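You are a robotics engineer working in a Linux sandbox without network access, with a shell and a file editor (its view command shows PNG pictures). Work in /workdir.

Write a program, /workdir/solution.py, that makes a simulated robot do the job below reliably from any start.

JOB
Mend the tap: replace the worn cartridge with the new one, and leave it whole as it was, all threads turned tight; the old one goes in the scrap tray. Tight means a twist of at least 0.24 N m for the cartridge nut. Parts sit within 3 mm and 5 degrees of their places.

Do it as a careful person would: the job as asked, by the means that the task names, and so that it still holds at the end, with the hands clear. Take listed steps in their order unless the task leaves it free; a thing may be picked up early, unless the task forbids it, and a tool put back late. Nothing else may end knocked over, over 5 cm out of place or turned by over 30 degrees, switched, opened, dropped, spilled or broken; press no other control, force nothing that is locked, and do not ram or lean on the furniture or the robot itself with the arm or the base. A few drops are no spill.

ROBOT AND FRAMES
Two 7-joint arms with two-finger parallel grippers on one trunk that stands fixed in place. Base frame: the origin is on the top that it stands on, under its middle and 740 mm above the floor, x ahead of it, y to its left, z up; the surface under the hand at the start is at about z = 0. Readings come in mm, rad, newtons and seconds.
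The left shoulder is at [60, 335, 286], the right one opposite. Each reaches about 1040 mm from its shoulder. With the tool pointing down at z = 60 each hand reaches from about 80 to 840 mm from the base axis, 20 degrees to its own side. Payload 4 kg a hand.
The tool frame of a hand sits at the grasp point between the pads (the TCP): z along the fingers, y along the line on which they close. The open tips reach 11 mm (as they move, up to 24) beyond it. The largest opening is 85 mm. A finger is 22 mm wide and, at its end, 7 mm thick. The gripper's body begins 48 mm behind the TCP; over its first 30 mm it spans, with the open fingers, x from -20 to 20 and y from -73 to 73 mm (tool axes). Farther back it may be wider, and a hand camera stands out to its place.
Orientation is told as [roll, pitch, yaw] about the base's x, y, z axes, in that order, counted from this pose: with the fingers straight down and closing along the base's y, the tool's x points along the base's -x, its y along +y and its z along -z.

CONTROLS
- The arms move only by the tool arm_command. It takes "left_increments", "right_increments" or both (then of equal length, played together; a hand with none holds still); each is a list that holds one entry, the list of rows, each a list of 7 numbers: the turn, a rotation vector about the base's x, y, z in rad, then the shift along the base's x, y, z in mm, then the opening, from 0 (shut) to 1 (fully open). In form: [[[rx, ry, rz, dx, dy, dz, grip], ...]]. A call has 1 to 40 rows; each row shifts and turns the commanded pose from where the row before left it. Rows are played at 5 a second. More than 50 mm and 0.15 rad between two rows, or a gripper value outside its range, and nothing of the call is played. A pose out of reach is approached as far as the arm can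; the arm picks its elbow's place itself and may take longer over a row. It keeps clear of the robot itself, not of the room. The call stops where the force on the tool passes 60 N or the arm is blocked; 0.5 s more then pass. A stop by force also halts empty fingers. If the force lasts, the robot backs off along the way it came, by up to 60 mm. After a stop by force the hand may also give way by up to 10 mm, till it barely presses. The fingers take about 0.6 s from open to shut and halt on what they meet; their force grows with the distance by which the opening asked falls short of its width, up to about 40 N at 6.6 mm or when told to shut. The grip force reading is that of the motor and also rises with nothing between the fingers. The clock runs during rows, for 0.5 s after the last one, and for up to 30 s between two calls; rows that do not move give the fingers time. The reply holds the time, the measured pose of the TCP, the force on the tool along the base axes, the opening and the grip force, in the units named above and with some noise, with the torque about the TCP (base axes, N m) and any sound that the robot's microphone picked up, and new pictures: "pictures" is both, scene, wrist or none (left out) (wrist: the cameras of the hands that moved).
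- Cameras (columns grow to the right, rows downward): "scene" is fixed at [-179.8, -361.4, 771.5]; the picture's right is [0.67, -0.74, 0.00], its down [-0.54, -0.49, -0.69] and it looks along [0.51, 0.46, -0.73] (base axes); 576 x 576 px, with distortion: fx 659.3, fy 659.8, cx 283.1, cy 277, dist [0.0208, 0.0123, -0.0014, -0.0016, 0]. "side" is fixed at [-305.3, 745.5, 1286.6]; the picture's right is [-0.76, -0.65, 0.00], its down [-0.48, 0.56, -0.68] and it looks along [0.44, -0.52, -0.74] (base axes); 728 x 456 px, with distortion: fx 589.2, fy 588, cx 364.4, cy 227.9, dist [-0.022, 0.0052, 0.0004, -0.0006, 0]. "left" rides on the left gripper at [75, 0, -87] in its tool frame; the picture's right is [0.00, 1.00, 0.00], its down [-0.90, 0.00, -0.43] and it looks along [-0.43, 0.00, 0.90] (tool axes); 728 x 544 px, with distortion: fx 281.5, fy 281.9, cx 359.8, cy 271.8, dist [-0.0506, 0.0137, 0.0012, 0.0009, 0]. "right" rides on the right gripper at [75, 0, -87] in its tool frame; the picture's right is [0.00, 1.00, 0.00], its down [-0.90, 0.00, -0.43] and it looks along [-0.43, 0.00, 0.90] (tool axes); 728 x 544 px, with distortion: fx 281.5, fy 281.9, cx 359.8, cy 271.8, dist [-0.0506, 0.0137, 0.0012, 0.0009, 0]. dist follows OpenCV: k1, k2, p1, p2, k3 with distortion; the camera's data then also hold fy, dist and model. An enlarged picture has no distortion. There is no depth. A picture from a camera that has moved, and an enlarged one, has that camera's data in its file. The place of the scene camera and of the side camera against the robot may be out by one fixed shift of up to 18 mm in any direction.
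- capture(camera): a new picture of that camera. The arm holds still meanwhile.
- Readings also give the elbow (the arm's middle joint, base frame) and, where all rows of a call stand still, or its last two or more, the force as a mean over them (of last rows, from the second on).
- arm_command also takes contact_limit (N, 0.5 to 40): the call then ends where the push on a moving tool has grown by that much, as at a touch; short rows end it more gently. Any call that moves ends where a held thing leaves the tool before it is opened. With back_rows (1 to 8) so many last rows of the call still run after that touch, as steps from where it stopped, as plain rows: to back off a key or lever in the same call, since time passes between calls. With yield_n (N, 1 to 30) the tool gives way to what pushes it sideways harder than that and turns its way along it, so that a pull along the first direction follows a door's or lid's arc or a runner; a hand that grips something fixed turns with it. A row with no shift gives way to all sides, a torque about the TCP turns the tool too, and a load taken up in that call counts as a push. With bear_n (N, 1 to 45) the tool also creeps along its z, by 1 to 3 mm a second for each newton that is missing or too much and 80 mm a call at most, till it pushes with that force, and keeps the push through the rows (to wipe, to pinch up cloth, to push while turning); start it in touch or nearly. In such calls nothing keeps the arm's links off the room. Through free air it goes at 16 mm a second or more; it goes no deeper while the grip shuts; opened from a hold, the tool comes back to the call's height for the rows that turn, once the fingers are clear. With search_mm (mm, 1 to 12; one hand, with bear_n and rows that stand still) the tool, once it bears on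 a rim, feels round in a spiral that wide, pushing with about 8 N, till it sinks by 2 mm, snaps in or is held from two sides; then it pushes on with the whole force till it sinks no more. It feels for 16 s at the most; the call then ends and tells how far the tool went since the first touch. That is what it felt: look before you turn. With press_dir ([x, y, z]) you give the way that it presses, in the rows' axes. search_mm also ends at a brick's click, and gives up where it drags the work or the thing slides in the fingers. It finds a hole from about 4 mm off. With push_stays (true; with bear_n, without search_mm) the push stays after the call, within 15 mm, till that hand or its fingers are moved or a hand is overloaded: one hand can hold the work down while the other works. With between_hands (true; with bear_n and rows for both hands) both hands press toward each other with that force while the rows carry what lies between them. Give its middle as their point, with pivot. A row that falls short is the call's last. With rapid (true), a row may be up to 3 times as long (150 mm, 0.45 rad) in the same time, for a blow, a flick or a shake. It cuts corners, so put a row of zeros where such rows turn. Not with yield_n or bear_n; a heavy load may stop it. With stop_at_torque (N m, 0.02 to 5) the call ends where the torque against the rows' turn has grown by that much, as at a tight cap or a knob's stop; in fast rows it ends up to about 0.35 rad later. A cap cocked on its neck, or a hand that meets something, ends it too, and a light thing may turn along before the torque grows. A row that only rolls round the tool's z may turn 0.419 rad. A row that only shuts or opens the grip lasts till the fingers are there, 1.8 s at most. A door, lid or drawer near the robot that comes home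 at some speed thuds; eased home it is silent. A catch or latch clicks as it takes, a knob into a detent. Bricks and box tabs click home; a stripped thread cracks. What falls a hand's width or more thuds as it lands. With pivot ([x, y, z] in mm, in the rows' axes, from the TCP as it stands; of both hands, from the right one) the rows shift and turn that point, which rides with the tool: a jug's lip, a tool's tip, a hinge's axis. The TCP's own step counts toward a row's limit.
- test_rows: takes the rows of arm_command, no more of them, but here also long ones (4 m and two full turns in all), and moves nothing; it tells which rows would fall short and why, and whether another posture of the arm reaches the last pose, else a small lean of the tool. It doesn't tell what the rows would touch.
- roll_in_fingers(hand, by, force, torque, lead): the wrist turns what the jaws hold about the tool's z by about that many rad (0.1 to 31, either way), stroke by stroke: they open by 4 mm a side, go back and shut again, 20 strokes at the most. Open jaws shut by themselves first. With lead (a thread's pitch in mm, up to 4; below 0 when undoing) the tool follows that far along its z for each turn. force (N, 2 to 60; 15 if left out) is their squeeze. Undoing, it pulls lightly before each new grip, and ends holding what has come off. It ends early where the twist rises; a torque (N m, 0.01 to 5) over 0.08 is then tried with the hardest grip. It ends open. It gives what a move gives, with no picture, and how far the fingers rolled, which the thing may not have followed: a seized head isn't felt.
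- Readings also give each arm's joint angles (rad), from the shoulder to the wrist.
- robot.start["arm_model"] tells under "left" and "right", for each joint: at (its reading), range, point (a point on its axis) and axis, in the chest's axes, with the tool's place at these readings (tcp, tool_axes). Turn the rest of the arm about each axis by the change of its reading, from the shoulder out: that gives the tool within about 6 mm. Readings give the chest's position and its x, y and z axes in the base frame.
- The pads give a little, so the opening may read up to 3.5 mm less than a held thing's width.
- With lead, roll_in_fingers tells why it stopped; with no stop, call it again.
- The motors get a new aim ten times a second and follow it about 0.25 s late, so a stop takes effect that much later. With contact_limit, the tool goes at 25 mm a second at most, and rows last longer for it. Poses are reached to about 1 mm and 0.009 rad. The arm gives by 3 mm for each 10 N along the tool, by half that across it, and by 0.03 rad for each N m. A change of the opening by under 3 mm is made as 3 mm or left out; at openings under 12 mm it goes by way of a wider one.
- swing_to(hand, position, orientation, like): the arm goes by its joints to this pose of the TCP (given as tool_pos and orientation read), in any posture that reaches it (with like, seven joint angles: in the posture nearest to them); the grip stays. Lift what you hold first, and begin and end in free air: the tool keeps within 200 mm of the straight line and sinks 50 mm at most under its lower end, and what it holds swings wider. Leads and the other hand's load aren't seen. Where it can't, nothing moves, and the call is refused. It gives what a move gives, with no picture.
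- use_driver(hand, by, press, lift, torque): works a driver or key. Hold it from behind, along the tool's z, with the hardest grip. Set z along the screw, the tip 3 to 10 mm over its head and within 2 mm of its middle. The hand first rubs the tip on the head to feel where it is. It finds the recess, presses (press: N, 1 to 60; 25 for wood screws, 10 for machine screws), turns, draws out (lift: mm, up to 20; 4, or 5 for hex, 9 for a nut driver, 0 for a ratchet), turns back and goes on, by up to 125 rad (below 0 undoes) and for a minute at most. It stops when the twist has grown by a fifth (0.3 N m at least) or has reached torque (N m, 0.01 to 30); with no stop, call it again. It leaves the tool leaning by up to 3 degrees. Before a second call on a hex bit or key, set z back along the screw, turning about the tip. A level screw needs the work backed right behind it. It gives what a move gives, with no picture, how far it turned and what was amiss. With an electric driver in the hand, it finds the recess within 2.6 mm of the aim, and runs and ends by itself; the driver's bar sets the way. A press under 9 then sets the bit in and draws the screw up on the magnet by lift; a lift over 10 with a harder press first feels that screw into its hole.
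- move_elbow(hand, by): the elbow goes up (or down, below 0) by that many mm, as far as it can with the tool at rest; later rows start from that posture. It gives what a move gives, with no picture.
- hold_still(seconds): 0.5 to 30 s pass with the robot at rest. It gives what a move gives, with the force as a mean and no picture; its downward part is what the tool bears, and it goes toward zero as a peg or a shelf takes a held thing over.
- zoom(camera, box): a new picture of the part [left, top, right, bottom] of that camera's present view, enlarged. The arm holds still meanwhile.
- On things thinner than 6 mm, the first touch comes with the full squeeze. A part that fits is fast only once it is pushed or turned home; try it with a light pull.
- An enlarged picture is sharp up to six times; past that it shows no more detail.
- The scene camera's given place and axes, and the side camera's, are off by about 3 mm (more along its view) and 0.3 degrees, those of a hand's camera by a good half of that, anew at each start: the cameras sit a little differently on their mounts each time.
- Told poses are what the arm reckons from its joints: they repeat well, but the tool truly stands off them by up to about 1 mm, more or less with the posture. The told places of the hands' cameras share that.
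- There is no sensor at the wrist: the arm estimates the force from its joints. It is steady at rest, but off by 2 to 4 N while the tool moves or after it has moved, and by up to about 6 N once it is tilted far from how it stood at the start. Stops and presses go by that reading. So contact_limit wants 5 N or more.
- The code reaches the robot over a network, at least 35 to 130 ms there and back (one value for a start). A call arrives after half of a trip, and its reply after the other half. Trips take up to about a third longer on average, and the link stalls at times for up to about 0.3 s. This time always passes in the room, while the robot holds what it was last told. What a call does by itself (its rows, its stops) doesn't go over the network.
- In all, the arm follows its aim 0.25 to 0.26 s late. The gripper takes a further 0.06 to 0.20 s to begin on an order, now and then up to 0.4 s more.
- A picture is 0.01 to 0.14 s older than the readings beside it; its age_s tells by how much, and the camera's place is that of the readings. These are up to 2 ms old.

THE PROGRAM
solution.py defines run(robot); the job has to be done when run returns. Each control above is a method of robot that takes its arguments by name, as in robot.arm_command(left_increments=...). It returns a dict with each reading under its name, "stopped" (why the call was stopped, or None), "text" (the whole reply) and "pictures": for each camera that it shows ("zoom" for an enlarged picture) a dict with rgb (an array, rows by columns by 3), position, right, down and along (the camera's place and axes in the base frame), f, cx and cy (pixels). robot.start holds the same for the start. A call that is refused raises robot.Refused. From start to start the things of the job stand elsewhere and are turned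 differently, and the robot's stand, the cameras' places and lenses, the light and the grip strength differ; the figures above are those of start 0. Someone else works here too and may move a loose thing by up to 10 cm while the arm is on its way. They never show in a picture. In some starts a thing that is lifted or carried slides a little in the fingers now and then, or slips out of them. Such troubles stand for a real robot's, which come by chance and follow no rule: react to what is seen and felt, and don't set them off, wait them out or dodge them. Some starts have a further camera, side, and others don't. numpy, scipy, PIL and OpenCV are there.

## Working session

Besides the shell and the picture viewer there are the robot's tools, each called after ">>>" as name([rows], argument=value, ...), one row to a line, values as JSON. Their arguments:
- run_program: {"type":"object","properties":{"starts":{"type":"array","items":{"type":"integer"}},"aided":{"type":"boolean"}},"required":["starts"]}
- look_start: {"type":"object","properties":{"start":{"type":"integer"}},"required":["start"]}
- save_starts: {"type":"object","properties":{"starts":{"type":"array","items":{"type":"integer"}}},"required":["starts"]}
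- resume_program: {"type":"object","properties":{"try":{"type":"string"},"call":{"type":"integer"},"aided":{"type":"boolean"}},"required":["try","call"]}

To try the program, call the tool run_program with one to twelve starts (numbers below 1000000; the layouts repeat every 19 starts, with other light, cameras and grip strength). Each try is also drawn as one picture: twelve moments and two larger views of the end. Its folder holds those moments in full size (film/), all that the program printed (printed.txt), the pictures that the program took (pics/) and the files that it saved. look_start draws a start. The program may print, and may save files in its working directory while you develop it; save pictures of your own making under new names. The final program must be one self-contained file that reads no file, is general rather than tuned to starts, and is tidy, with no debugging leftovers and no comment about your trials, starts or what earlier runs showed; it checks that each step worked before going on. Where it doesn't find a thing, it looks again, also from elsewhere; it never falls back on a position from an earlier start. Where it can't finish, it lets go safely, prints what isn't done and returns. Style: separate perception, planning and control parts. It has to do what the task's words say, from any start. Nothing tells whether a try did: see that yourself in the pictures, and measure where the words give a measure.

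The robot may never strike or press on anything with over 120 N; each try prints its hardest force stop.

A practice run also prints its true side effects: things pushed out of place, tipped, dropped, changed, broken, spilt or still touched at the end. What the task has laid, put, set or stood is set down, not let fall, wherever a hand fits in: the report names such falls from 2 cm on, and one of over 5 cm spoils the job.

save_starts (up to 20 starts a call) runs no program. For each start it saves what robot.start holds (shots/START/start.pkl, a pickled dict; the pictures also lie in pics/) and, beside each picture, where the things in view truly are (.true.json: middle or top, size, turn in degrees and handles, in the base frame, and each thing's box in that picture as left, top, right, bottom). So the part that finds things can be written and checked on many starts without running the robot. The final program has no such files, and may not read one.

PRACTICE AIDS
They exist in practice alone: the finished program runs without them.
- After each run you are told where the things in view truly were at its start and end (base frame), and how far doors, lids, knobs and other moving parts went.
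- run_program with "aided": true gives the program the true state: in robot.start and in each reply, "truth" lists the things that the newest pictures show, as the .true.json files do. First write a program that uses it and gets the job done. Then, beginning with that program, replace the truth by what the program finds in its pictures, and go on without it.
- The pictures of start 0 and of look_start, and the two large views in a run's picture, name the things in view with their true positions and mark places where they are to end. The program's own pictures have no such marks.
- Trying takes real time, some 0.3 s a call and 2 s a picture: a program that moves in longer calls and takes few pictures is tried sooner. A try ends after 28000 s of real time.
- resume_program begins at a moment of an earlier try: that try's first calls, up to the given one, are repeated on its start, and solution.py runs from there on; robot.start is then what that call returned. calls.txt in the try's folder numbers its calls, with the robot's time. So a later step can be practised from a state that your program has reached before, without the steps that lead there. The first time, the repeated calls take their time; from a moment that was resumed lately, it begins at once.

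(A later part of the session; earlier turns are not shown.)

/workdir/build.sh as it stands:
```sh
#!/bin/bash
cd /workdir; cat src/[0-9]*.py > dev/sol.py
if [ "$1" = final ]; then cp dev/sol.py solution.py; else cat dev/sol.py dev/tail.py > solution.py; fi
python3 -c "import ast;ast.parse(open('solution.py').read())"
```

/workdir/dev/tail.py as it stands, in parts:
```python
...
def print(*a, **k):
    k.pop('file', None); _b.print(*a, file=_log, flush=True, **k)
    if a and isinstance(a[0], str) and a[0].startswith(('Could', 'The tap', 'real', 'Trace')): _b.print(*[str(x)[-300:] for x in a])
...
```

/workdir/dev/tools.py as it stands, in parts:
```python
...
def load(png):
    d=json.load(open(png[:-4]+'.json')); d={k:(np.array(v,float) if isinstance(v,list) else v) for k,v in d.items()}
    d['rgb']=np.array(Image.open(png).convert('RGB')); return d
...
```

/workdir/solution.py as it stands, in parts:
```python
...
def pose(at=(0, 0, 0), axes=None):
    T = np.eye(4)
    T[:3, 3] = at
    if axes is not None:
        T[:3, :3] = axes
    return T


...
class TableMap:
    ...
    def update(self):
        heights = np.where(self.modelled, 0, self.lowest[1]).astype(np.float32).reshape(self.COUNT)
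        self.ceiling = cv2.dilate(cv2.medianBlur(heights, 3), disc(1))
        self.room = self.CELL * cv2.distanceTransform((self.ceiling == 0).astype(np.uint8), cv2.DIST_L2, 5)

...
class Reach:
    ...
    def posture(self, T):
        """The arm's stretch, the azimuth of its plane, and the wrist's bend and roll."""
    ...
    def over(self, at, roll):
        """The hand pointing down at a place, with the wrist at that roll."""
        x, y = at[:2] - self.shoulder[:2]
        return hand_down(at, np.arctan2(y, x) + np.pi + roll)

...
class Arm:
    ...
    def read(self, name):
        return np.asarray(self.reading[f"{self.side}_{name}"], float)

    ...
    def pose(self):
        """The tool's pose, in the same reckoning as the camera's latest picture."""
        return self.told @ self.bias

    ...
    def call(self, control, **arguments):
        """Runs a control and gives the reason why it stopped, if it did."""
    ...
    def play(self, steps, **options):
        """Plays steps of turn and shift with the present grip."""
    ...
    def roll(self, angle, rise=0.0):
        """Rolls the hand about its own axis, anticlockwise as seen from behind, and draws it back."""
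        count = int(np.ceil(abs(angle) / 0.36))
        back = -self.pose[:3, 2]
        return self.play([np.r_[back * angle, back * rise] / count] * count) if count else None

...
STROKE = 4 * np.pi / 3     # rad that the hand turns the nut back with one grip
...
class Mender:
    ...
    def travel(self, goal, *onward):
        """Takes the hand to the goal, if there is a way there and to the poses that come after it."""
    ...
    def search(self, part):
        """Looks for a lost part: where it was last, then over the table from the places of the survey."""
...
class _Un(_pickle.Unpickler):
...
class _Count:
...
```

```bash
cd /workdir; grep -E "^    t|==|parking" runs/025_start8/log.txt | sed -E 's/F\[[^]]*\]//; s/\{[^}]*\}//' | cut -c1-150 | awk 'NR<62 || NR>118' | head -105; python3 - <<'EOF'
import pickle
s=pickle.load(open('/workdir/shots/8/start.pkl','rb'))
print({k:v for k,v in s.items() if k not in('pictures','text','arm_model','truth')})
for k,v in s['pictures'].items(): print(k,v['position'])
print(s['arm_model']['right'])
EOF
```

```text
    t4 l arm_  (291.03 237.90 440.10|y-0.1 t0.2) w85.0  q[ 1.11 -0.2   0.56  1.58  0.11  1.73  2.59]  
    t7 l arm_  (259.98 480.45 439.55|y60.1 t0.1) w85.0  q[ 0.69 -0.34  0.88  1.58  0.26  1.77  2.31]  
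    t8 l arm_  (260.09 481.17 439.85|y60.2 t0.0) w85.0  q[ 0.69 -0.34  0.88  1.58  0.26  1.77  2.31]  
    t9 l arm_  (260.02 481.25 439.85|y60.2 t0.0) w85.0  q[ 0.69 -0.34  0.88  1.58  0.26  1.77  2.31]  
    t11 l arm_  (260.02 481.16 439.85|y60.2 t0.0) w85.0  q[ 0.69 -0.34  0.88  1.58  0.26  1.77  2.31]  
    t12 r arm_  (374.79 -30.43 350.51|y0.0 t0.0) w85.0  q[ 0.68  0.3  -0.11  1.37  0.03  1.48  2.35]  
    t13 r arm_  (239.74 70.97 349.31|y23.9 t0.2) w85.0  q[ 0.94  0.33 -0.3   1.35  0.1   1.49  2.32]  
    t14 r arm_  (240.24 70.77 330.21|y23.8 t0.0) w85.0  q[ 0.93  0.33 -0.3   1.41  0.1   1.42  2.32]  
    t17 r arm_  (240.17 70.78 329.62|y-44.6 t0.0) w85.0  q[ 1.09  0.31 -0.07  1.41  0.02  1.42  1.2 ]  
    t20 r arm_  (240.84 70.49 330.14|y-113.6 t0.0) w85.0  q[ 1.24  0.31  0.15  1.41 -0.04  1.43  0.06]  
    t22 r arm_  (238.49 71.40 329.51|y177.6 t0.0) w85.0  q[ 1.38  0.31  0.32  1.42 -0.1   1.42 -1.1 ]  
    t25 r arm_  (240.61 71.17 330.00|y108.8 t0.1) w85.0  q[ 1.54  0.34  0.56  1.42 -0.18  1.44 -2.22]  
    t27 r arm_  (240.04 70.84 224.97|y114.8 t0.3) w85.0  q[ 1.52  0.41  0.54  1.66 -0.23  1.13 -2.06]  
    t30 r arm_  (240.17 70.63 225.17|y-159.4 t0.2) w85.0  q[ 1.29  0.39  0.21  1.66 -0.09  1.11 -0.7 ]  
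    t33 r arm_  (240.31 71.28 225.27|y-67.8 t0.2) w85.0  q[ 1.02  0.39 -0.17  1.65  0.07  1.1   0.74]  
    t36 r arm_  (239.86 70.23 224.67|y18.3 t0.1) w85.0  q[ 0.8   0.44 -0.51  1.64  0.24  1.12  2.1 ]  
    t43 r arm_  (239.77 71.03 224.55|y18.2 t0.0) w85.0  q[ 0.8   0.44 -0.51  1.64  0.23  1.12  2.09]  
    t50 r arm_  (236.73 -134.36 144.95|y-130.6 t0.2) w85.0  q[ 0.76  0.17 -0.08  2.3   0.02  0.67  0.01]  
    t54 r arm_  (237.65 -194.36 145.06|y-3.8 t0.2) w85.0  q[ 0.3   0.1  -0.37  2.4   0.05  0.65  2.37]  
== step 0 done (find the tap, the tray and the new cartridge) call 45 t=54
  parking (37, [(460, 91, 0.9), (320, -89, 0.9), (360, -29, 0.9)]) [0.2s]
    t61 r arm_  (239.67 71.22 230.66|y-52.8 t0.3) w85.0  q[ 0.89  0.41 -0.37  1.62  0.16  1.14  0.92]  
    t62 r arm_  (239.87 70.92 230.56|y-52.8 t0.2) w61.1  q[ 0.89  0.41 -0.37  1.62  0.16  1.14  0.92]  
    t64 r arm_  (240.74 70.53 203.07|y-53.2 t0.2) w61.1  q[ 0.89  0.44 -0.37  1.68  0.18  1.05  0.9 ]  
    t66 r arm_  (241.04 70.83 170.77|y-53.2 t0.0) w61.1  q[ 0.9   0.49 -0.36  1.73  0.2   0.97  0.88]  
    t66 r arm_  (240.94 69.73 170.67|y-53.2 t0.0) w61.1  q[ 0.9   0.49 -0.36  1.73  0.2   0.96  0.88]  
    t67 r arm_  (240.14 70.73 170.87|y-53.2 t0.2) w61.1  q[ 0.9   0.48 -0.36  1.74  0.2   0.95  0.88]  
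    t69 r arm_  (240.33 70.83 171.07|y-53.2 t0.3) w44.5  q[ 0.9   0.48 -0.36  1.74  0.2   0.95  0.88]  
    t71 r arm_  (240.23 70.83 231.37|y-53.2 t0.3) w44.5  q[ 0.88  0.41 -0.38  1.63  0.17  1.13  0.91]  ['heard: pop']
  parking (37, [(460, 91, 0.9), (320, -89, 0.9), (360, -29, 0.9)]) [0.1s]
    t76 r arm_  (460.61 91.86 87.15|y-127.4 t0.6) w44.5  q[ 0.81  0.85 -0.01  1.28  0.02  1.02  0.09]  
    t78 r arm_  (460.71 91.45 40.26|y-127.4 t0.4) w44.5  q[0.81 0.92 0.   1.32 0.   0.91 0.11]  
    t79 r arm_  (460.73 91.01 40.24|y-127.9 t0.4) w44.5  q[ 0.81  0.91  0.    1.33 -0.    0.9   0.1 ]  
    t80 r arm_  (460.12 91.31 40.34|y-127.5 t1.4) w44.5  q[0.81 0.9  0.   1.35 0.   0.87 0.1 ]  
    t82 r arm_  (461.12 91.71 27.24|y-127.8 t1.1) w44.5  q[0.81 0.93 0.01 1.34 0.   0.85 0.1 ]  
    t83 r arm_  (460.92 91.71 24.94|y-127.8 t0.9) w60.3  q[0.82 0.93 0.01 1.34 0.   0.85 0.1 ]  
    t84 r arm_  (459.72 91.21 86.14|y-127.9 t1.1) w60.3  q[0.81 0.84 0.   1.31 0.01 0.97 0.09]  
== step 1 done (take off the lever) call 66 t=84
  parking (72, [(320, -89, 0.9), (360, -29, 0.9), (400, 11, 1.0)]) [0.1s]
    t90 r arm_  (240.71 71.16 210.26|y-97.2 t0.4) w60.3  q[ 1.04  0.42 -0.16  1.67  0.08  1.07  0.23]  
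    t91 r arm_  (240.81 71.16 210.16|y-97.4 t0.4) w63.7  q[ 1.03  0.42 -0.16  1.67  0.08  1.07  0.23]  
    t92 r arm_  (240.61 70.08 182.25|y-97.9 t0.0) w63.7  q[ 1.04  0.45 -0.15  1.72  0.08  0.98  0.21]  
    t94 r arm_  (240.51 70.78 150.95|y-97.9 t0.0) w63.7  q[ 1.04  0.49 -0.15  1.76  0.09  0.89  0.2 ]  
    t95 r arm_  (240.51 70.68 150.85|y-97.4 t0.0) w63.7  q[ 1.04  0.49 -0.15  1.77  0.1   0.89  0.21]  
    t97 r arm_  (240.61 70.69 150.95|y-97.4 t0.0) w47.6  q[ 1.04  0.49 -0.15  1.76  0.1   0.89  0.2 ]  
    t100 r arm_  (240.81 71.08 210.65|y-97.4 t0.1) w47.6  q[ 1.03  0.41 -0.17  1.67  0.08  1.06  0.22]  ['heard: pop']
  parking (72, [(320, -89, 0.9), (360, -29, 0.9), (400, 11, 1.0)]) [0.1s]
    t104 r arm_  (-80.35 131.72 86.93|y-82.3 t0.6) w47.6  q[ 1.7   0.69 -0.25  1.67  0.21  0.82 -0.34]  
    t106 r arm_  (-79.95 132.32 40.03|y-82.3 t0.5) w47.6  q[ 1.71  0.77 -0.23  1.7   0.24  0.71 -0.36]  
    t107 r arm_  (-80.12 131.53 39.12|y-82.3 t0.9) w47.6  q[ 1.72  0.77 -0.22  1.7   0.24  0.72 -0.37]  
    t108 r arm_  (-80.12 131.63 39.32|y-82.4 t0.8) w47.6  q[ 1.72  0.77 -0.23  1.7   0.24  0.72 -0.37]  
    t110 r arm_  (-80.02 132.63 25.72|y-82.4 t0.7) w47.6  q[ 1.73  0.8  -0.22  1.7   0.25  0.68 -0.37]  
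    t111 r arm_  (-79.52 132.13 25.02|y-82.3 t1.2) w63.2  q[ 1.72  0.8  -0.22  1.7   0.25  0.69 -0.37]  
    t113 r arm_  (-80.72 133.33 85.22|y-82.3 t1.1) w63.2  q[ 1.7   0.7  -0.26  1.65  0.22  0.84 -0.34]  
== step 2 done (take off the dome cover) call 87 t=113
  parking (72, [(320, -89, 0.9), (360, -29, 0.9), (400, 11, 1.0)]) [0.1s]
    t117 r arm_  (241.88 70.14 210.91|y-105.0 t0.3) w63.2  q[ 1.03  0.41 -0.14  1.68  0.06  1.06  0.11]  
    t118 r arm_  (241.18 70.34 211.11|y-105.0 t0.3) w50.4  q[ 1.04  0.41 -0.14  1.68  0.06  1.06  0.11]  
    t120 r arm_  (240.02 70.89 183.42|y-105.0 t0.2) w50.4  q[ 1.05  0.45 -0.14  1.71  0.08  0.99  0.09]  
    t122 r arm_  (240.52 71.69 151.52|y-105.5 t0.2) w50.4  q[ 1.04  0.5  -0.14  1.76  0.08  0.9   0.08]  
    t122 r arm_  (241.32 70.38 151.42|y-104.9 t0.3) w50.4  q[ 1.05  0.49 -0.14  1.77  0.09  0.89  0.08]  
    t223 r arm_  (240.61 70.59 151.66|y-110.8 t0.0) w23.9  q[ 0.45  0.83 -1.2   1.74  0.84  1.19 -0.69]  
    t225 r arm_  (240.71 70.09 211.96|y-110.8 t0.0) w23.9  q[ 0.42  0.74 -1.26  1.65  0.73  1.31 -0.61]  
    t228 r arm_  (95.96 159.65 130.99|y-91.7 t0.5) w23.9  q[ 0.88  0.94 -1.16  1.59  0.91  1.23 -0.68]  
    t230 r arm_  (96.33 160.53 84.81|y-92.3 t0.4) w23.9  q[ 0.91  0.99 -1.09  1.64  0.96  1.13 -0.73]  
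    t232 r arm_  (96.43 159.73 83.32|y-93.2 t0.3) w23.9  q[ 0.91  0.99 -1.09  1.64  0.96  1.13 -0.75]  
    t232 r arm_  (96.83 159.73 83.32|y-93.8 t0.8) w23.9  q[ 0.91  0.98 -1.09  1.65  0.97  1.11 -0.76]  
    t234 r arm_  (95.73 160.93 69.22|y-93.6 t0.7) w23.9  q[ 0.91  1.02 -1.08  1.66  1.    1.11 -0.78]  
    t235 r arm_  (95.53 161.23 69.42|y-93.2 t0.4) w40.3  q[ 0.91  1.02 -1.08  1.65  1.    1.11 -0.77]  
    t237 r arm_  (95.83 160.23 129.92|y-93.2 t0.5) w40.3  q[ 0.89  0.93 -1.14  1.59  0.9   1.21 -0.7 ]  
== step 4 done (put the worn cartridge in the scrap tray) call 169 t=237
  parking (72, [(320, -89, 0.9), (360, -29, 0.9), (400, 11, 1.0)]) [0.1s]
    t244 r arm_  (261.62 -140.02 190.85|y-49.3 t1.9) w40.3  q[-0.27  0.88 -1.79  2.14  0.85  1.38  0.42] stopped in row 15 (right hand): the arm was b
    t245 r arm_  (261.72 -140.02 190.85|y-49.3 t1.9) w48.4  q[-0.27  0.88 -1.79  2.14  0.85  1.38  0.42]  ['hardest press of base, trunk or arm so far
    t247 r arm_  (262.82 -139.22 251.25|y-49.3 t1.8) w48.4  q[-0.33  0.81 -1.9   2.01  0.73  1.51  0.5 ]  ['hardest press of base, trunk or arm so far
  parking (72, [(320, -89, 0.9), (360, -29, 0.9), (400, 11, 1.0)]) [0.1s]
    t251 r arm_  (265.41 -156.71 175.95|y-48.2 t177.3) w48.4  q[-0.29  0.9  -1.77  2.18  0.88  1.37  0.43] stopped in row 7 (right hand): the arm was 
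    t252 r arm_  (264.41 -155.11 176.35|y-47.8 t2.1) w56.4  q[-0.29  0.9  -1.77  2.19  0.88  1.37  0.43]  ['the right upper arm leant on something, up
    t254 r arm_  (266.41 -155.31 236.65|y-48.2 t2.3) w56.4  q[-0.35  0.83 -1.9   2.05  0.75  1.5   0.52]  ['the right upper arm leant on something, up
  parking (72, [(320, -89, 0.9), (360, -29, 0.9), (400, 11, 1.0)]) [0.1s]
    t258 r arm_  (267.41 -156.81 153.45|y-48.2 t2.3) w56.4  q[-0.28  0.86 -1.66  2.22  0.91  1.25  0.45] stopped in row 7 (right hand): the arm was bl
    t260 r arm_  (267.41 -156.81 153.45|y-48.2 t2.3) w64.5  q[-0.28  0.86 -1.66  2.22  0.91  1.25  0.45]  ['hardest press of base, trunk or arm so far
    t261 r arm_  (268.11 -155.11 213.55|y-48.2 t2.2) w64.5  q[-0.36  0.79 -1.8   2.1   0.77  1.38  0.56]  ['hardest press of base, trunk or arm so far
  parking (72, [(320, -89, 0.9), (360, -29, 0.9), (400, 11, 1.0)]) [0.1s]
    t265 r arm_  (262.42 -154.92 96.95|y-47.7 t177.4) w64.5  q[-0.2   0.94 -1.5   2.3   1.07  1.13  0.36]  ['hardest press of base, trunk or arm so fa
    t266 r arm_  (262.22 -155.22 97.05|y-47.7 t2.5) w40.3  q[-0.2   0.94 -1.5   2.31  1.07  1.13  0.36]  ['hardest press of base, trunk or arm so far:
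    t268 r arm_  (262.97 -156.60 65.06|y-47.7 t177.3) w40.3  q[-0.14  0.99 -1.39  2.34  1.18  1.08  0.28]  ['hardest press of base, trunk or arm so fa
    t270 r arm_  (261.67 -157.10 34.16|y-47.7 t176.7) w40.3  q[-0.09  1.06 -1.3   2.36  1.29  1.05  0.21]  ['hardest press of base, trunk or arm so fa
    t271 r arm_  (261.37 -157.89 33.96|y-48.2 t176.9) w40.3  q[-0.09  1.05 -1.29  2.37  1.3   1.04  0.19]  ['hardest press of base, trunk or arm so fa
    t271 r arm_  (261.57 -157.20 34.06|y-47.7 t2.5) w40.3  q[-0.09  1.05 -1.3   2.37  1.31  1.04  0.19]  ['hardest press of base, trunk or arm so far:
    t272 r arm_  (261.56 -157.20 33.96|y-47.7 t2.5) w23.7  q[-0.09  1.05 -1.3   2.37  1.31  1.04  0.19]  ['hardest press of base, trunk or arm so far:
    t275 r arm_  (261.46 -157.80 93.46|y-47.7 t2.5) w23.7  q[-0.19  0.94 -1.48  2.31  1.08  1.12  0.34]  ['hardest press of base, trunk or arm so far:
  parking (72, [(320, -89, 0.9), (360, -29, 0.9), (400, 11, 1.0)]) [0.1s]
    t282 r arm_  (341.12 -36.50 95.06|y-112.3 t128.3) w23.7  q[1.04 1.13 0.22 1.06 0.07 1.83 0.31]  ['hardest press of base, trunk or arm so far: 73 N
    t284 r arm_  (324.22 -80.40 70.66|y-112.3 t128.5) w23.7  q[1.03 1.08 0.21 1.29 0.08 1.65 0.3 ]  ['hardest press of base, trunk or arm so far: 73 N
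    t287 r arm_  (324.19 -80.35 55.56|y-112.7 t128.4) w23.7  q[1.02 1.11 0.21 1.28 0.07 1.63 0.3 ]  ['hardest press of base, trunk or arm so far: 73 N
    t288 r arm_  (324.19 -80.35 55.46|y-112.6 t128.5) w40.0  q[1.02 1.11 0.21 1.28 0.07 1.63 0.3 ]  ['hardest press of base, trunk or arm so far: 73 N
    t289 r arm_  (341.89 -37.85 92.76|y-112.5 t128.6) w40.0  q[1.03 1.13 0.2  1.06 0.07 1.83 0.31]  ['hardest press of base, trunk or arm so far: 73 N
    t290 r arm_  (341.69 -37.95 92.36|y-112.6 t128.6) w85.0  q[1.03 1.13 0.2  1.06 0.07 1.83 0.31]  ['hardest press of base, trunk or arm so far: 73 N
    t295 r arm_  (260.00 -89.13 144.76|y-128.6 t0.3) w85.0  q[ 1.06  0.26  0.23  2.17 -0.09  0.72  0.12]  ['hardest press of base, trunk or arm so far
    t302 r arm_  (240.54 70.36 330.40|y23.6 t0.1) w85.0  q[ 1.08  0.31 -0.08  1.41  0.02  1.41  2.39]  ['hardest press of base, trunk or arm so far: 7
    t307 r arm_  (240.58 71.02 330.15|y-113.5 t0.1) w85.0  q[ 1.38  0.32  0.34  1.42 -0.11  1.43  0.12]  ['hardest press of base, trunk or arm so far:
    t312 r arm_  (240.53 70.06 330.17|y108.7 t0.0) w85.0  q[ 1.7   0.37  0.82  1.43 -0.27  1.46 -2.13]  ['hardest press of base, trunk or arm so far: 
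    t315 r arm_  (260.71 -84.87 144.55|y116.8 t0.2) w85.0  q[ 1.51  0.33  0.79  2.18 -0.33  0.76 -1.6 ]  ['hardest press of base, trunk or arm so far:
    t320 r arm_  (261.32 -84.64 144.97|y-127.9 t0.0) w85.0  q[ 1.2   0.27  0.39  2.17 -0.15  0.72  0.2 ]  ['hardest press of base, trunk or arm so far
{'stopped': None, 't': 0.0, 'left_tool_pos': [291.8, 237.8, 427.8], 'left_orientation': [-0.002, -0.003, 0.0], 'left_wrist_force': [0.0, 0.0, 0.0], 'left_moment': [0.0, 0.0, 0.0], 'left_gripper_width': 85.3, 'left_gripper_force': 0.1, 'left_joint angles': [1.114, -0.208, 0.559, 1.625, 0.11, 1.689, 2.59], 'left_elbow': [29.1, 408.0, 698.2], 'right_tool_pos': [375.2, -30.8, 309.8], 'right_orientation': [0.0, 0.0, 0.0], 'right_wrist_force': [0.0, 0.0, 0.0], 'right_moment': [0.0, 0.0, 0.0], 'right_gripper_width': 85.3, 'right_gripper_force': 0.0, 'right_joint angles': [0.681, 0.312, -0.106, 1.475, 0.033, 1.356, 2.353], 'right_elbow': [164.1, -253.1, 686.1], 'chest position': [0.1, 0.1, 285.8], 'chest axes': [[1.0, 0.0004, 0.0], [-0.0004, 1.0, 0.0], [0.0, 0.0, 1.0]]}
scene [-404.8  270.4  813.3]
right [300.1 -30.7 397.6]
left [215.6 238.3 514.7]
side [ 556.4  825.2 1378.7]
{'at': [0.67998, 0.31259, -0.10647, 1.4755, 0.03316, 1.35595, 2.35288], 'range': [[-3.05433, 3.05433], [-2.19911, 2.19911], [-3.05433, 3.05433], [0.03491, 2.53073], [-3.05433, 3.05433], [-2.04204, 2.04204], [-3.05433, 3.05433]], 'point': [[60.0, -330.0, -128.3], [63.4, -334.2, 0.0], [117.7, -298.4, 200.2], [163.5, -253.2, 400.6], [302.6, -104.3, 356.2], [375.4, -30.8, 333.6], [375.2, -30.7, 166.1]], 'axis': [[0.0, 0.0, 1.0], [-0.6288, 0.7775, 0.0], [-0.2391, -0.1934, -0.9515], [-0.7039, 0.7096, 0.0327], [-0.6886, -0.6929, 0.2139], [-0.7093, 0.7049, 0.0002], [0.0006, 0.0003, 1.0]], 'slides': [False, False, False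, False, False, False, False], 'tcp': [375.1, -30.7, 24.1], 'tool_axes': [[-1.0, 0.0002, 0.0006], [0.0002, 1.0, -0.0003], [-0.0006, -0.0003, -1.0]]}
```

```bash
cd /workdir; sed -n '/step 2 done/,/step 3 done/p' runs/025_start8/log.txt | grep -E "^    t" | sed -E 's/F\[[^]]*\]//; s/\{[^}]*\}//' | cut -c1-130 | awk 'NR%2==0'; python3 - <<'EOF'
import re,glob
for f in sorted(glob.glob('/workdir/runs/02[45]*/log.txt')):
    out=[];mx=0
    for l in open(f):
        m=re.search(r' q\[([^]]*)\]',l)
        if m:
            q=list(map(float,m.group(1).split())); mx=max(mx,abs(q[2]))
        if l.startswith('=='): out.append('%.1f/%.1f'%(q[2],mx)); mx=0
    print(f[14:26],out)
EOF
grep -l move_elbow runs/*/solution.py
```

```text
    t118 r arm_  (241.18 70.34 211.11|y-105.0 t0.3) w50.4  q[ 1.04  0.41 -0.14  1.68  0.06  1.06  0.11]  
    t122 r arm_  (240.52 71.69 151.52|y-105.5 t0.2) w50.4  q[ 1.04  0.5  -0.14  1.76  0.08  0.9   0.08]  
    t123 r arm_  (240.52 70.59 151.52|y-105.0 t0.3) w50.4  q[ 1.04  0.49 -0.14  1.76  0.08  0.9   0.09]  
    t126 r arm_  (240.62 70.49 151.32|y-105.2 t0.3) w49.9  q[ 1.04  0.49 -0.14  1.76  0.08  0.9   0.09]  
    t129 r arm_  (241.02 70.93 150.62|y135.0 t0.3) w49.9  q[ 1.9   0.81  1.3   1.79 -0.84  1.23 -1.14]  
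    t131 r arm_  (240.71 70.73 151.42|y134.8 t0.2) w34.1  q[ 1.91  0.81  1.3   1.8  -0.83  1.22 -1.15]  
    t135 r arm_  (240.26 70.59 152.22|y14.6 t0.6) w34.1  q[ 0.41  1.14 -1.61  1.75  1.15  1.53  1.24]  
    t137 r arm_  (240.26 70.59 152.22|y14.8 t0.6) w34.1  q[ 0.41  1.14 -1.61  1.75  1.15  1.53  1.24]  
    t142 r arm_  (240.11 70.43 152.62|y134.6 t0.2) w49.9  q[ 1.91  0.79  1.28  1.8  -0.82  1.21 -1.17]  
    t144 r arm_  (240.32 70.63 152.72|y135.2 t0.1) w49.9  q[ 1.9   0.79  1.27  1.8  -0.81  1.21 -1.16]  
    t146 r arm_  (240.22 71.32 152.72|y135.2 t0.4) w34.1  q[ 1.9   0.78  1.27  1.8  -0.82  1.2  -1.15]  
    t151 r arm_  (241.17 70.79 153.42|y14.9 t0.0) w34.1  q[ 0.4   1.15 -1.63  1.74  1.15  1.55  1.25] stopped in row 4 (right hand
    t153 r arm_  (241.17 70.89 153.42|y14.9 t0.0) w49.9  q[ 0.4   1.15 -1.63  1.74  1.15  1.55  1.25]  
    t157 r arm_  (240.01 70.23 153.82|y134.6 t0.2) w49.9  q[ 1.91  0.79  1.29  1.8  -0.82  1.22 -1.16]  
    t159 r arm_  (240.62 70.82 152.62|y135.1 t0.4) w34.1  q[ 1.9   0.79  1.28  1.8  -0.83  1.21 -1.15]  
    t164 r arm_  (240.67 70.49 153.62|y15.2 t0.1) w34.1  q[ 0.4   1.15 -1.63  1.74  1.15  1.55  1.25]  
    t167 r arm_  (240.77 70.49 153.62|y15.7 t0.2) w34.1  q[ 0.4   1.15 -1.63  1.74  1.15  1.55  1.26]  
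    t173 r arm_  (240.11 70.83 152.12|y135.0 t0.0) w49.9  q[ 1.91  0.8   1.29  1.8  -0.83  1.22 -1.15]  
    t175 r arm_  (240.41 70.83 153.72|y135.6 t0.0) w34.1  q[ 1.91  0.8   1.29  1.79 -0.82  1.22 -1.14]  
    t180 r arm_  (240.77 70.48 154.32|y16.0 t0.4) w34.1  q[ 0.4   1.15 -1.63  1.75  1.16  1.55  1.26]  
    t182 r arm_  (240.77 70.48 154.32|y16.3 t0.3) w34.1  q[ 0.4   1.15 -1.63  1.75  1.15  1.55  1.27]  
    t188 r arm_  (240.62 70.83 153.22|y135.7 t0.1) w49.9  q[ 1.9   0.8   1.29  1.79 -0.83  1.22 -1.14]  
    t190 r arm_  (240.72 70.53 154.72|y136.1 t0.1) w34.1  q[ 1.9   0.79  1.29  1.79 -0.82  1.22 -1.13]  
    t194 r arm_  (240.37 70.69 156.72|y16.6 t0.4) w34.1  q[ 0.4   1.15 -1.63  1.74  1.14  1.55  1.28]  
    t199 r arm_  (240.07 69.89 224.72|y16.6 t0.4) w34.1  q[ 0.4   1.05 -1.7   1.63  1.04  1.65  1.35]  
    t207 r arm_  (221.73 231.75 43.72|y-120.0 t0.1) w34.1  q[ 0.86  1.14 -0.97  1.28  0.94  1.19 -0.83]  
    t210 r arm_  (221.21 232.24 30.52|y-119.9 t0.7) w34.1  q[ 0.86  1.16 -0.96  1.29  0.95  1.16 -0.83]  
    t213 r arm_  (221.40 231.64 89.52|y-119.9 t0.2) w49.9  q[ 0.85  1.08 -1.01  1.25  0.9   1.26 -0.8 ]  
024_start12/ ['-0.5/1.0', '-0.1/0.2', '-0.1/0.1', '-0.7/1.1', '-0.8/0.8', '-1.2/1.7', '-0.4/1.4']
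024_start17/ ['0.1/1.0', '0.2/0.3', '0.1/0.1', '0.8/1.6', '0.9/1.1']
024_start3/l ['-0.9/0.9', '-0.6/0.7', '-0.3/0.7', '-0.7/1.8', '-1.1/1.1', '-1.1/1.1', '1.6/1.6']
024_start8/l ['-0.3/0.9', '0.0/0.4', '-0.3/0.3', '-1.2/1.7', '-1.1/1.3']
025_start17/ ['0.1/1.0', '0.2/0.3', '-0.0/0.1', '0.8/1.6', '0.9/1.2', '0.3/0.8', '-0.9/1.0', '-0.1/0.3', '-0.1/0.1']
025_start5/l ['0.5/0.8', '0.0/0.3', '0.1/0.1', '0.5/1.8', '0.6/0.9', '0.4/0.9', '-1.1/1.1', '-0.1/0.5', '-0.1/0.3']
025_start6/l ['0.4/0.6', '0.0/0.4', '0.1/0.3', '1.0/1.9', '1.0/1.5', '1.6/1.6', '-1.5/1.5', '-0.5/0.7', '-0.5/0.6']
025_start7/l ['0.5/0.6', '-0.1/0.2', '0.2/0.3', '0.9/1.8', '0.9/1.3', '1.1/1.2', '-1.5/1.5', '-0.6/1.0', '-0.7/0.7']
025_start8/l ['-0.4/0.9', '0.0/0.4', '-0.3/0.3', '-1.0/1.7', '-1.1/1.3']
025_start9/l ['0.6/0.7', '1.1/1.1', '0.6/0.7', '0.5/1.6', '0.6/0.9', '0.9/0.9', '-0.9/1.6', '-0.1/0.2', '-0.1/0.5']
```

```bash
cd /workdir; sed -n '/step 0 done/,/step 1 done/p' runs/025_start9/log.txt | sed -E 's/ q\[[^]]*\]//' | cut -c1-230; sed -n '/step 4 done/,/step 6 done/p' runs/025_start9/log.txt | sed -E 's/ q\[[^]]*\]//' | grep -vE '^    t[0-9]+ . arm_ \{\} .*\]  $' | cut -c1-200
```

```text
== step 0 done (find the tap, the tray and the new cartridge) call 48 t=49
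  parking (55, [(161, -1, 0.6), (341, 119, 0.7), (401, 119, 0.7)]) [0.1s]
  grasp ('LEVER', ('w45 p0 c0.0', '(321.42 -81.29 170.79|y172.6 t0.0)')) [0.1s]
    t53 l arm_ {} (320.73 -81.35 230.56|y172.7 t0.3) w85.0 F[-2.  -0.3  1.6]  
    t55 l arm_ {} (320.63 -81.35 230.46|y172.7 t0.3) w61.2 F[-2.  -0.4  1.7]  
  #2 standing LEVER (321.37 -81.16 144.00|y-0.0 t0.0) s=0.77  [0.4s]
    t56 l arm_ {} (320.68 -81.44 202.91|y172.3 t0.0) w61.2 F[-0.5 -0.1  0.4]  
    t58 l arm_ {'contact_limit': 9} (321.38 -81.24 170.81|y172.3 t0.1) w61.2 F[-0.8 -1.8  1.1]  
    t60 l arm_ {} (321.89 -81.14 171.21|y172.8 t0.0) w44.4 F[-1.5 -0.3  1.9]  
    t62 l arm_ {} (321.69 -81.24 215.31|y172.8 t0.2) w33.6 F[-1.2 -0.1 -0.9] stopped in row 9 (left hand): the held thing left the tool; the commanded pose is now the measured o ['heard: pop, thud']
Trying again: stopped in row 9 (left hand): the held thing left the tool; the commanded pose is now the measured one.
    t63 l arm_ {} (321.79 -81.24 230.41|y172.8 t0.2) w0.0 F[-0.4 -0.6 -0.5]  
Letting go where it is: the lever has slipped out of the fingers.
    t64 l arm_ {} (321.79 -81.24 230.21|y172.8 t0.1) w29.9 F[-0.6 -0.5 -0.7]  
    t65 l arm_ {} (321.79 -81.34 260.11|y172.8 t0.2) w29.9 F[-0.4  0.  -0.1]  
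    t66 l arm_ {} (321.79 -81.44 259.81|y172.8 t0.1) w85.0 F[-0.4  0.1 -0.3]  
    t72 l arm_ {} (320.20 -79.36 289.91|y7.2 t0.1) w85.0 F[-1.8  0.4  0. ]  
    t76 l arm_ {} (321.61 -79.68 289.37|y122.0 t0.0) w85.0 F[-1.  -0.5  0.1]  
    t80 l arm_ {} (321.05 -79.34 288.87|y-100.6 t0.0) w85.0 F[-1.2 -0.2  0. ]  
  #3 anyhow LEVER (336.90 -86.50 169.18|y53.8 t93.9) s=0.26  [76.9s]
    t119 l arm_ {} (321.66 -80.27 330.15|y-16.0 t0.0) w85.0 F[-0.9 -0.1  0.1]  
    t124 l arm_ {} (318.74 -80.98 329.76|y121.8 t0.0) w85.0 F[ 0.1  0.2 -0.9]  
    t128 l arm_ {} (319.27 -80.55 329.25|y-100.9 t0.1) w85.0 F[-0.4  0.7  0.5]  
    t137 l arm_ {} (217.57 -8.13 250.00|y-23.6 t0.0) w85.0 F[0.  0.9 0.4]  
    t139 l arm_ {} (217.67 -8.93 144.80|y-23.5 t0.0) w85.0 F[-2.3 -0.1  0.6]  
    t143 l arm_ {} (216.77 -8.01 145.40|y114.0 t0.1) w85.0 F[-1.4  0.  -0.3]  
    t148 l arm_ {} (216.92 -7.76 144.76|y-131.3 t0.2) w85.0 F[-1.  -1.6  0.3]  
  #4 anyhow LEVER (192.59 -38.64 -0.52|y-124.5 t1.7) s=0.56  [1.3s]
== step 1 done (take off the lever) call 88 t=148
== step 4 done (put the worn cartridge in the scrap tray) call 201 t=302
  grasp ('NEW', ('w24 p0 c0.0', '(218.96 -106.99 64.95|y103.6 t0.0)')) [0.2s]
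  #18 standing NEW (223.35 -118.91 -0.00|y-45.4 t0.0) s=0.67  [0.3s]
  grasp ('NEW', ('w24 p0 c0.0', '(223.35 -118.91 64.95|y112.1 t0.0)')) [0.1s]
  #19 standing NEW (223.26 -118.75 -0.00|y-45.4 t0.0) s=0.65  [0.2s]
    t311 l arm_ {'contact_limit': 9} (223.63 -119.67 64.83|y112.2 t0.1) w39.1 F[-0.9  0.1  1.4]  
  #20 held NEW (223.59 -117.48 58.77|y-47.0 t0.7) s=0.70 moved [-0.51 -0.09  1.27] [ 0.1  -0.74  1.58] [0.3s]
  #21 held NEW (321.07 -81.51 132.09|y0.8 t0.0) s=0.72 moved [-0.1  -0.06  0.31] [ 0.07  0.25 -0.56] [0.2s]
    t328 l arm_ {'contact_limit': 6} (321.77 -81.42 152.40|y158.8 t0.6) w24.1 F[-2.7 -0.9  3.1]  
  lower_to -1.51 (321.30 -81.05 85.49|y0.2 t0.0) [7.9s]
  #22 near NEW (322.30 -81.53 86.72|y1.2 t0.1) s=0.67  [0.1s]
== step 5 done (put in the new cartridge) call 227 t=331
  grasp ('NUT', ('w34 p0 c0.0', '(441.19 97.99 29.37|y59.8 t0.0)')) [0.1s]
  #23 standing NUT (434.91 91.44 0.00|y-60.2 t0.0) s=0.00  [0.2s]
Trying again: the cartridge nut is not where it was.
  #24 anyhow NUT (415.77 79.28 13.12|y110.3 t23.0) s=0.01  [4.1s]
  #25 anyhow NUT (367.03 72.09 -0.23|y-2.4 t0.1) s=0.71  [0.7s]
  grasp ('NUT', ('w34 p0 c0.0', '(367.03 72.09 29.37|y117.6 t0.0)')) [0.1s]
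  #26 standing NUT (367.26 72.10 0.00|y-2.3 t0.0) s=0.81  [0.2s]
    t402 l arm_ {'contact_limit': 9} (367.20 72.01 28.77|y117.5 t0.1) w50.5 F[-0.9 -0.9  1.3]  
  #27 held NUT (366.12 72.84 60.00|y-2.1 t0.3) s=0.72 moved [-0.37 -0.06  0.07] [-0.   -0.27 -0.2 ] [0.3s]
  #28 held NUT (321.74 -80.83 147.18|y0.1 t0.0) s=0.73 moved [ 0.05 -0.01 -0.11] [0.01 0.07 0.02] [0.3s]
    t418 l arm_ {'contact_limit': 6} (321.34 -81.30 154.70|y120.2 t0.3) w33.9 F[-0.2  0.2  1.2] stopped in row 14 (left hand): the force on the tool changed by as much as was asked; the commanded  
  lower_to 2.77 (321.38 -81.23 124.77|y0.1 t0.0) [5.9s]
  #29 near NUT (321.91 -81.58 125.59|y0.0 t0.6) s=0.85  [0.1s]
  grasp ('NUT', ('w34 p0 c0.0', '(321.42 -81.29 154.14|y120.1 t0.0)')) [0.2s]
  #30 standing NUT (321.42 -81.27 124.77|y0.1 t0.0) s=0.84  [0.2s]
    t427 l arm_ {'contact_limit': 9} (321.71 -80.58 154.02|y120.3 t0.3) w49.9 F[0.3 0.  0.2]  
    t483 l roll {'by': 12.566370614359172, 'force': 30, 'lead': 1.0, 'torque': 0.5} (320.19 -78.92 151.62|y-59.6 t0.4) w51.3 F[-1.   0.6  0.1]  ['fingers rolled: 12.566', 'strokes: 5']
    t525 l roll {'by': 12.566370614359172, 'force': 30, 'lead': 1.0, 'torque': 0.5} (319.75 -79.55 150.52|y-20.1 t0.5) w51.3 F[0.  0.5 1. ] the twist at the wrist rose to the torque asked for ['finger
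  #31 standing NUT (320.15 -80.56 124.77|y38.9 t0.0) s=0.69  [0.2s]
  #32 near NUT (320.84 -80.81 122.78|y-21.1 t0.6) s=0.82  [0.1s]
== step 6 done (screw the nut tight) call 299 t=527
```

```bash
cd /workdir; ./build.sh; cat >> solution.py <<'EOF'

def run(robot):
    robot = _ctx['robot'] = _Count(robot)
    m = Mender.__new__(Mender); m.__dict__.update(_Un(open('/workdir/runs/025_start8/state2.pkl','rb')).load())
    for a in m.arms.values(): a.reading = robot.start
    arm = m.arm
    m.travel(arm.reach.over(np.r_[m.tap[:2,3], 200], -2.1))
    def el(): print('elbow', arm.read('elbow'), 'roll %.2f' % arm.reach.posture(arm.pose)[3])
    el()
    for size in (0.24, 0.2, 0.14):
        print('size', size)
        arm.call('move_elbow', hand=arm.side, by=300); el()
        for s in (1, -1):
            n = int(np.ceil(STROKE/size)); back = -arm.pose[:3,2]
            arm.play([np.r_[back*s*STROKE, 0,0,0]/n]*n); el()
    print('fast'); arm.roll(STROKE); el()
    arm.call('move_elbow', hand=arm.side, by=300); el(); print(arm.reading['text'])
    arm.call('move_elbow', hand=arm.side, by=100); el(); print(arm.reading['text'])
EOF
```

```text
(no output)
```

>>> resume_program(try="025_start8", call=87)

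```text
start 8: the program ran to its end; ended at 161 s after 14 calls; force stops 0; side effects: none; picture: runs/026_start8/film.png
truly, at the start (base frame, mm): new cartridge middle [250.0, -147.0, 17.0], turned -138.0 degrees; dome cover middle [240.0, 71.0, 134.0], turned -135.0 degrees; tap lever middle [218.0, 93.0, 160.0], turned -135.0 degrees; scrap top [84.0, 164.0, 4.0], turned -114.0 degrees; leaflet middle [623.0, -31.0, 133.0], turned -141.0 degrees
truly, at the end (base frame, mm): new cartridge middle [250.0, -147.0, 17.0], turned -138.0 degrees; cartridge nut middle [240.0, 71.0, 130.0], turned -135.0 degrees; dome cover middle [-80.0, 132.0, 9.0], turned -120.0 degrees; tap lever middle [477.0, 119.0, 16.0], turned 150.0 degrees; worn cartridge middle [240.0, 71.0, 121.0], turned -135.0 degrees; scrap top [84.0, 164.0, 4.0], turned -114.0 degrees; scrap tray middle [84.0, 164.0, 15.0], turned -114.0 degrees; leaflet middle [623.0, -31.0, 133.0], turned -141.0 degrees
```

```bash
cd /workdir; cut -c1-220 runs/026_start8/log.txt | grep -v "^left_\|^chest"
```

```text
    t119 r arm_ {} (241.68 70.00 199.80|y126.4 t0.0) w63.2 F[-1.5  0.9 -1.1] q[ 1.43  0.43  0.41  1.71 -0.19  1.05 -1.89]  
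elbow [  91.1 -155.9  667.8] roll -2.09
size 0.24
    t120 r move {'by': 300} (241.48 70.20 199.60|y126.5 t0.0) w63.2 F[-1.7  0.7 -1.1] q[ 1.43  0.43  0.41  1.71 -0.19  1.05 -1.89]  ['right hand out of reach, approached as far as the arm can: row 1']
elbow [  91.  -154.9  667.1] roll -2.09
    t124 r arm_ {} (241.19 70.36 199.51|y6.6 t0.5) w63.2 F[ 0.1  1.4 -0.6] q[ 0.59  0.58 -0.86  1.67  0.47  1.13  1.67]  
elbow [ 251.  -212.   641.2] roll 2.10
    t128 r arm_ {} (241.28 70.00 199.51|y126.1 t0.5) w63.2 F[-0.6  1.5 -1.5] q[ 1.59  0.47  0.66  1.71 -0.32  1.09 -1.78]  
elbow [  62.1 -136.1  658.9] roll -2.10
size 0.2
    t129 r move {'by': 300} (241.68 70.30 200.01|y126.4 t0.6) w63.2 F[-0.1  0.1  0.1] q[ 1.47  0.44  0.46  1.7  -0.22  1.06 -1.87]  ['right hand out of reach, approached as far as the arm can: row 1']
elbow [  85. -150.  665.] roll -2.09
    t134 r arm_ {} (240.79 70.56 200.01|y6.5 t0.6) w63.2 F[ 0.2  1.7 -0.4] q[ 0.77  0.48 -0.55  1.67  0.27  1.07  1.85]  
elbow [ 203.1 -200.   660. ] roll 2.10
    t139 r arm_ {} (241.29 70.30 199.20|y126.1 t0.5) w63.2 F[-0.1  0.5 -1.6] q[ 1.46  0.44  0.46  1.7  -0.22  1.06 -1.87]  
elbow [  86.2 -151.1  665.8] roll -2.09
size 0.14
    t140 r move {'by': 300} (241.39 70.40 199.40|y126.4 t0.5) w63.2 F[ 0.1  0.5 -1.5] q[ 1.46  0.44  0.46  1.7  -0.22  1.06 -1.87]  ['right hand out of reach, approached as far as the arm can: row 1']
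elbow [  86.2 -151.1  665.8] roll -2.09
    t146 r arm_ {} (241.29 70.66 200.01|y6.3 t0.6) w63.2 F[-0.6  1.5 -0.5] q[ 0.76  0.48 -0.55  1.67  0.27  1.07  1.85]  
elbow [ 204.2 -201.1  660.2] roll 2.10
    t153 r arm_ {} (241.49 70.50 199.90|y126.0 t0.5) w63.2 F[-0.7  2.6 -1.2] q[ 1.45  0.44  0.45  1.7  -0.22  1.06 -1.87]  
elbow [  86.7 -150.8  666. ] roll -2.09
fast
    t157 r arm_ {} (240.60 70.05 199.81|y6.6 t1.0) w63.2 F[-0.6  1.3 -1. ] q[ 0.38  1.01 -1.58  1.67  1.    1.52  1.22]  
elbow [ 392.  -209.1  515.1] roll 2.12
    t160 r move {'by': 300} (240.39 70.06 199.61|y6.3 t0.8) w63.2 F[ 0.3  1.6 -0.4] q[ 0.77  0.48 -0.53  1.68  0.25  1.06  1.87]  ['right hand out of reach, approached as far as the arm can: row 1']
elbow [ 200.9 -201.   661.1] roll 2.11
t: 159.9
right_tool_pos: [240.7, 70.2, 199.0]
right_orientation: [0.002, 0.014, 0.11]
right_wrist_force: [0.3, 1.6, -0.4]
right_moment: [-0.16, 0.33, -0.11]
right_gripper_width: 63.2
right_gripper_force: 0.1
right_joint angles: [0.773, 0.478, -0.527, 1.677, 0.253, 1.061, 1.874]
right_elbow: [200.9, -201.0, 661.1]
right hand out of reach, approached as far as the arm can: row 1
    t161 r move {'by': 100} (240.49 69.96 199.51|y6.3 t0.8) w63.2 F[-0.9  1.6 -1.6] q[ 0.91  0.45 -0.33  1.68  0.14  1.04  1.98]  ['right hand out of reach, approached as far as the arm can: row 1']
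elbow [ 174.9 -192.3  667. ] roll 2.11
t: 161.1
right_tool_pos: [240.8, 70.1, 198.9]
right_orientation: [0.002, 0.014, 0.11]
right_wrist_force: [-0.9, 1.6, -1.6]
right_moment: [-0.23, 0.14, -0.03]
right_gripper_width: 63.2
right_gripper_force: 0.0
right_joint angles: [0.908, 0.445, -0.326, 1.684, 0.145, 1.044, 1.976]
right_elbow: [174.9, -192.3, 667.0]
right hand out of reach, approached as far as the arm can: row 1
```

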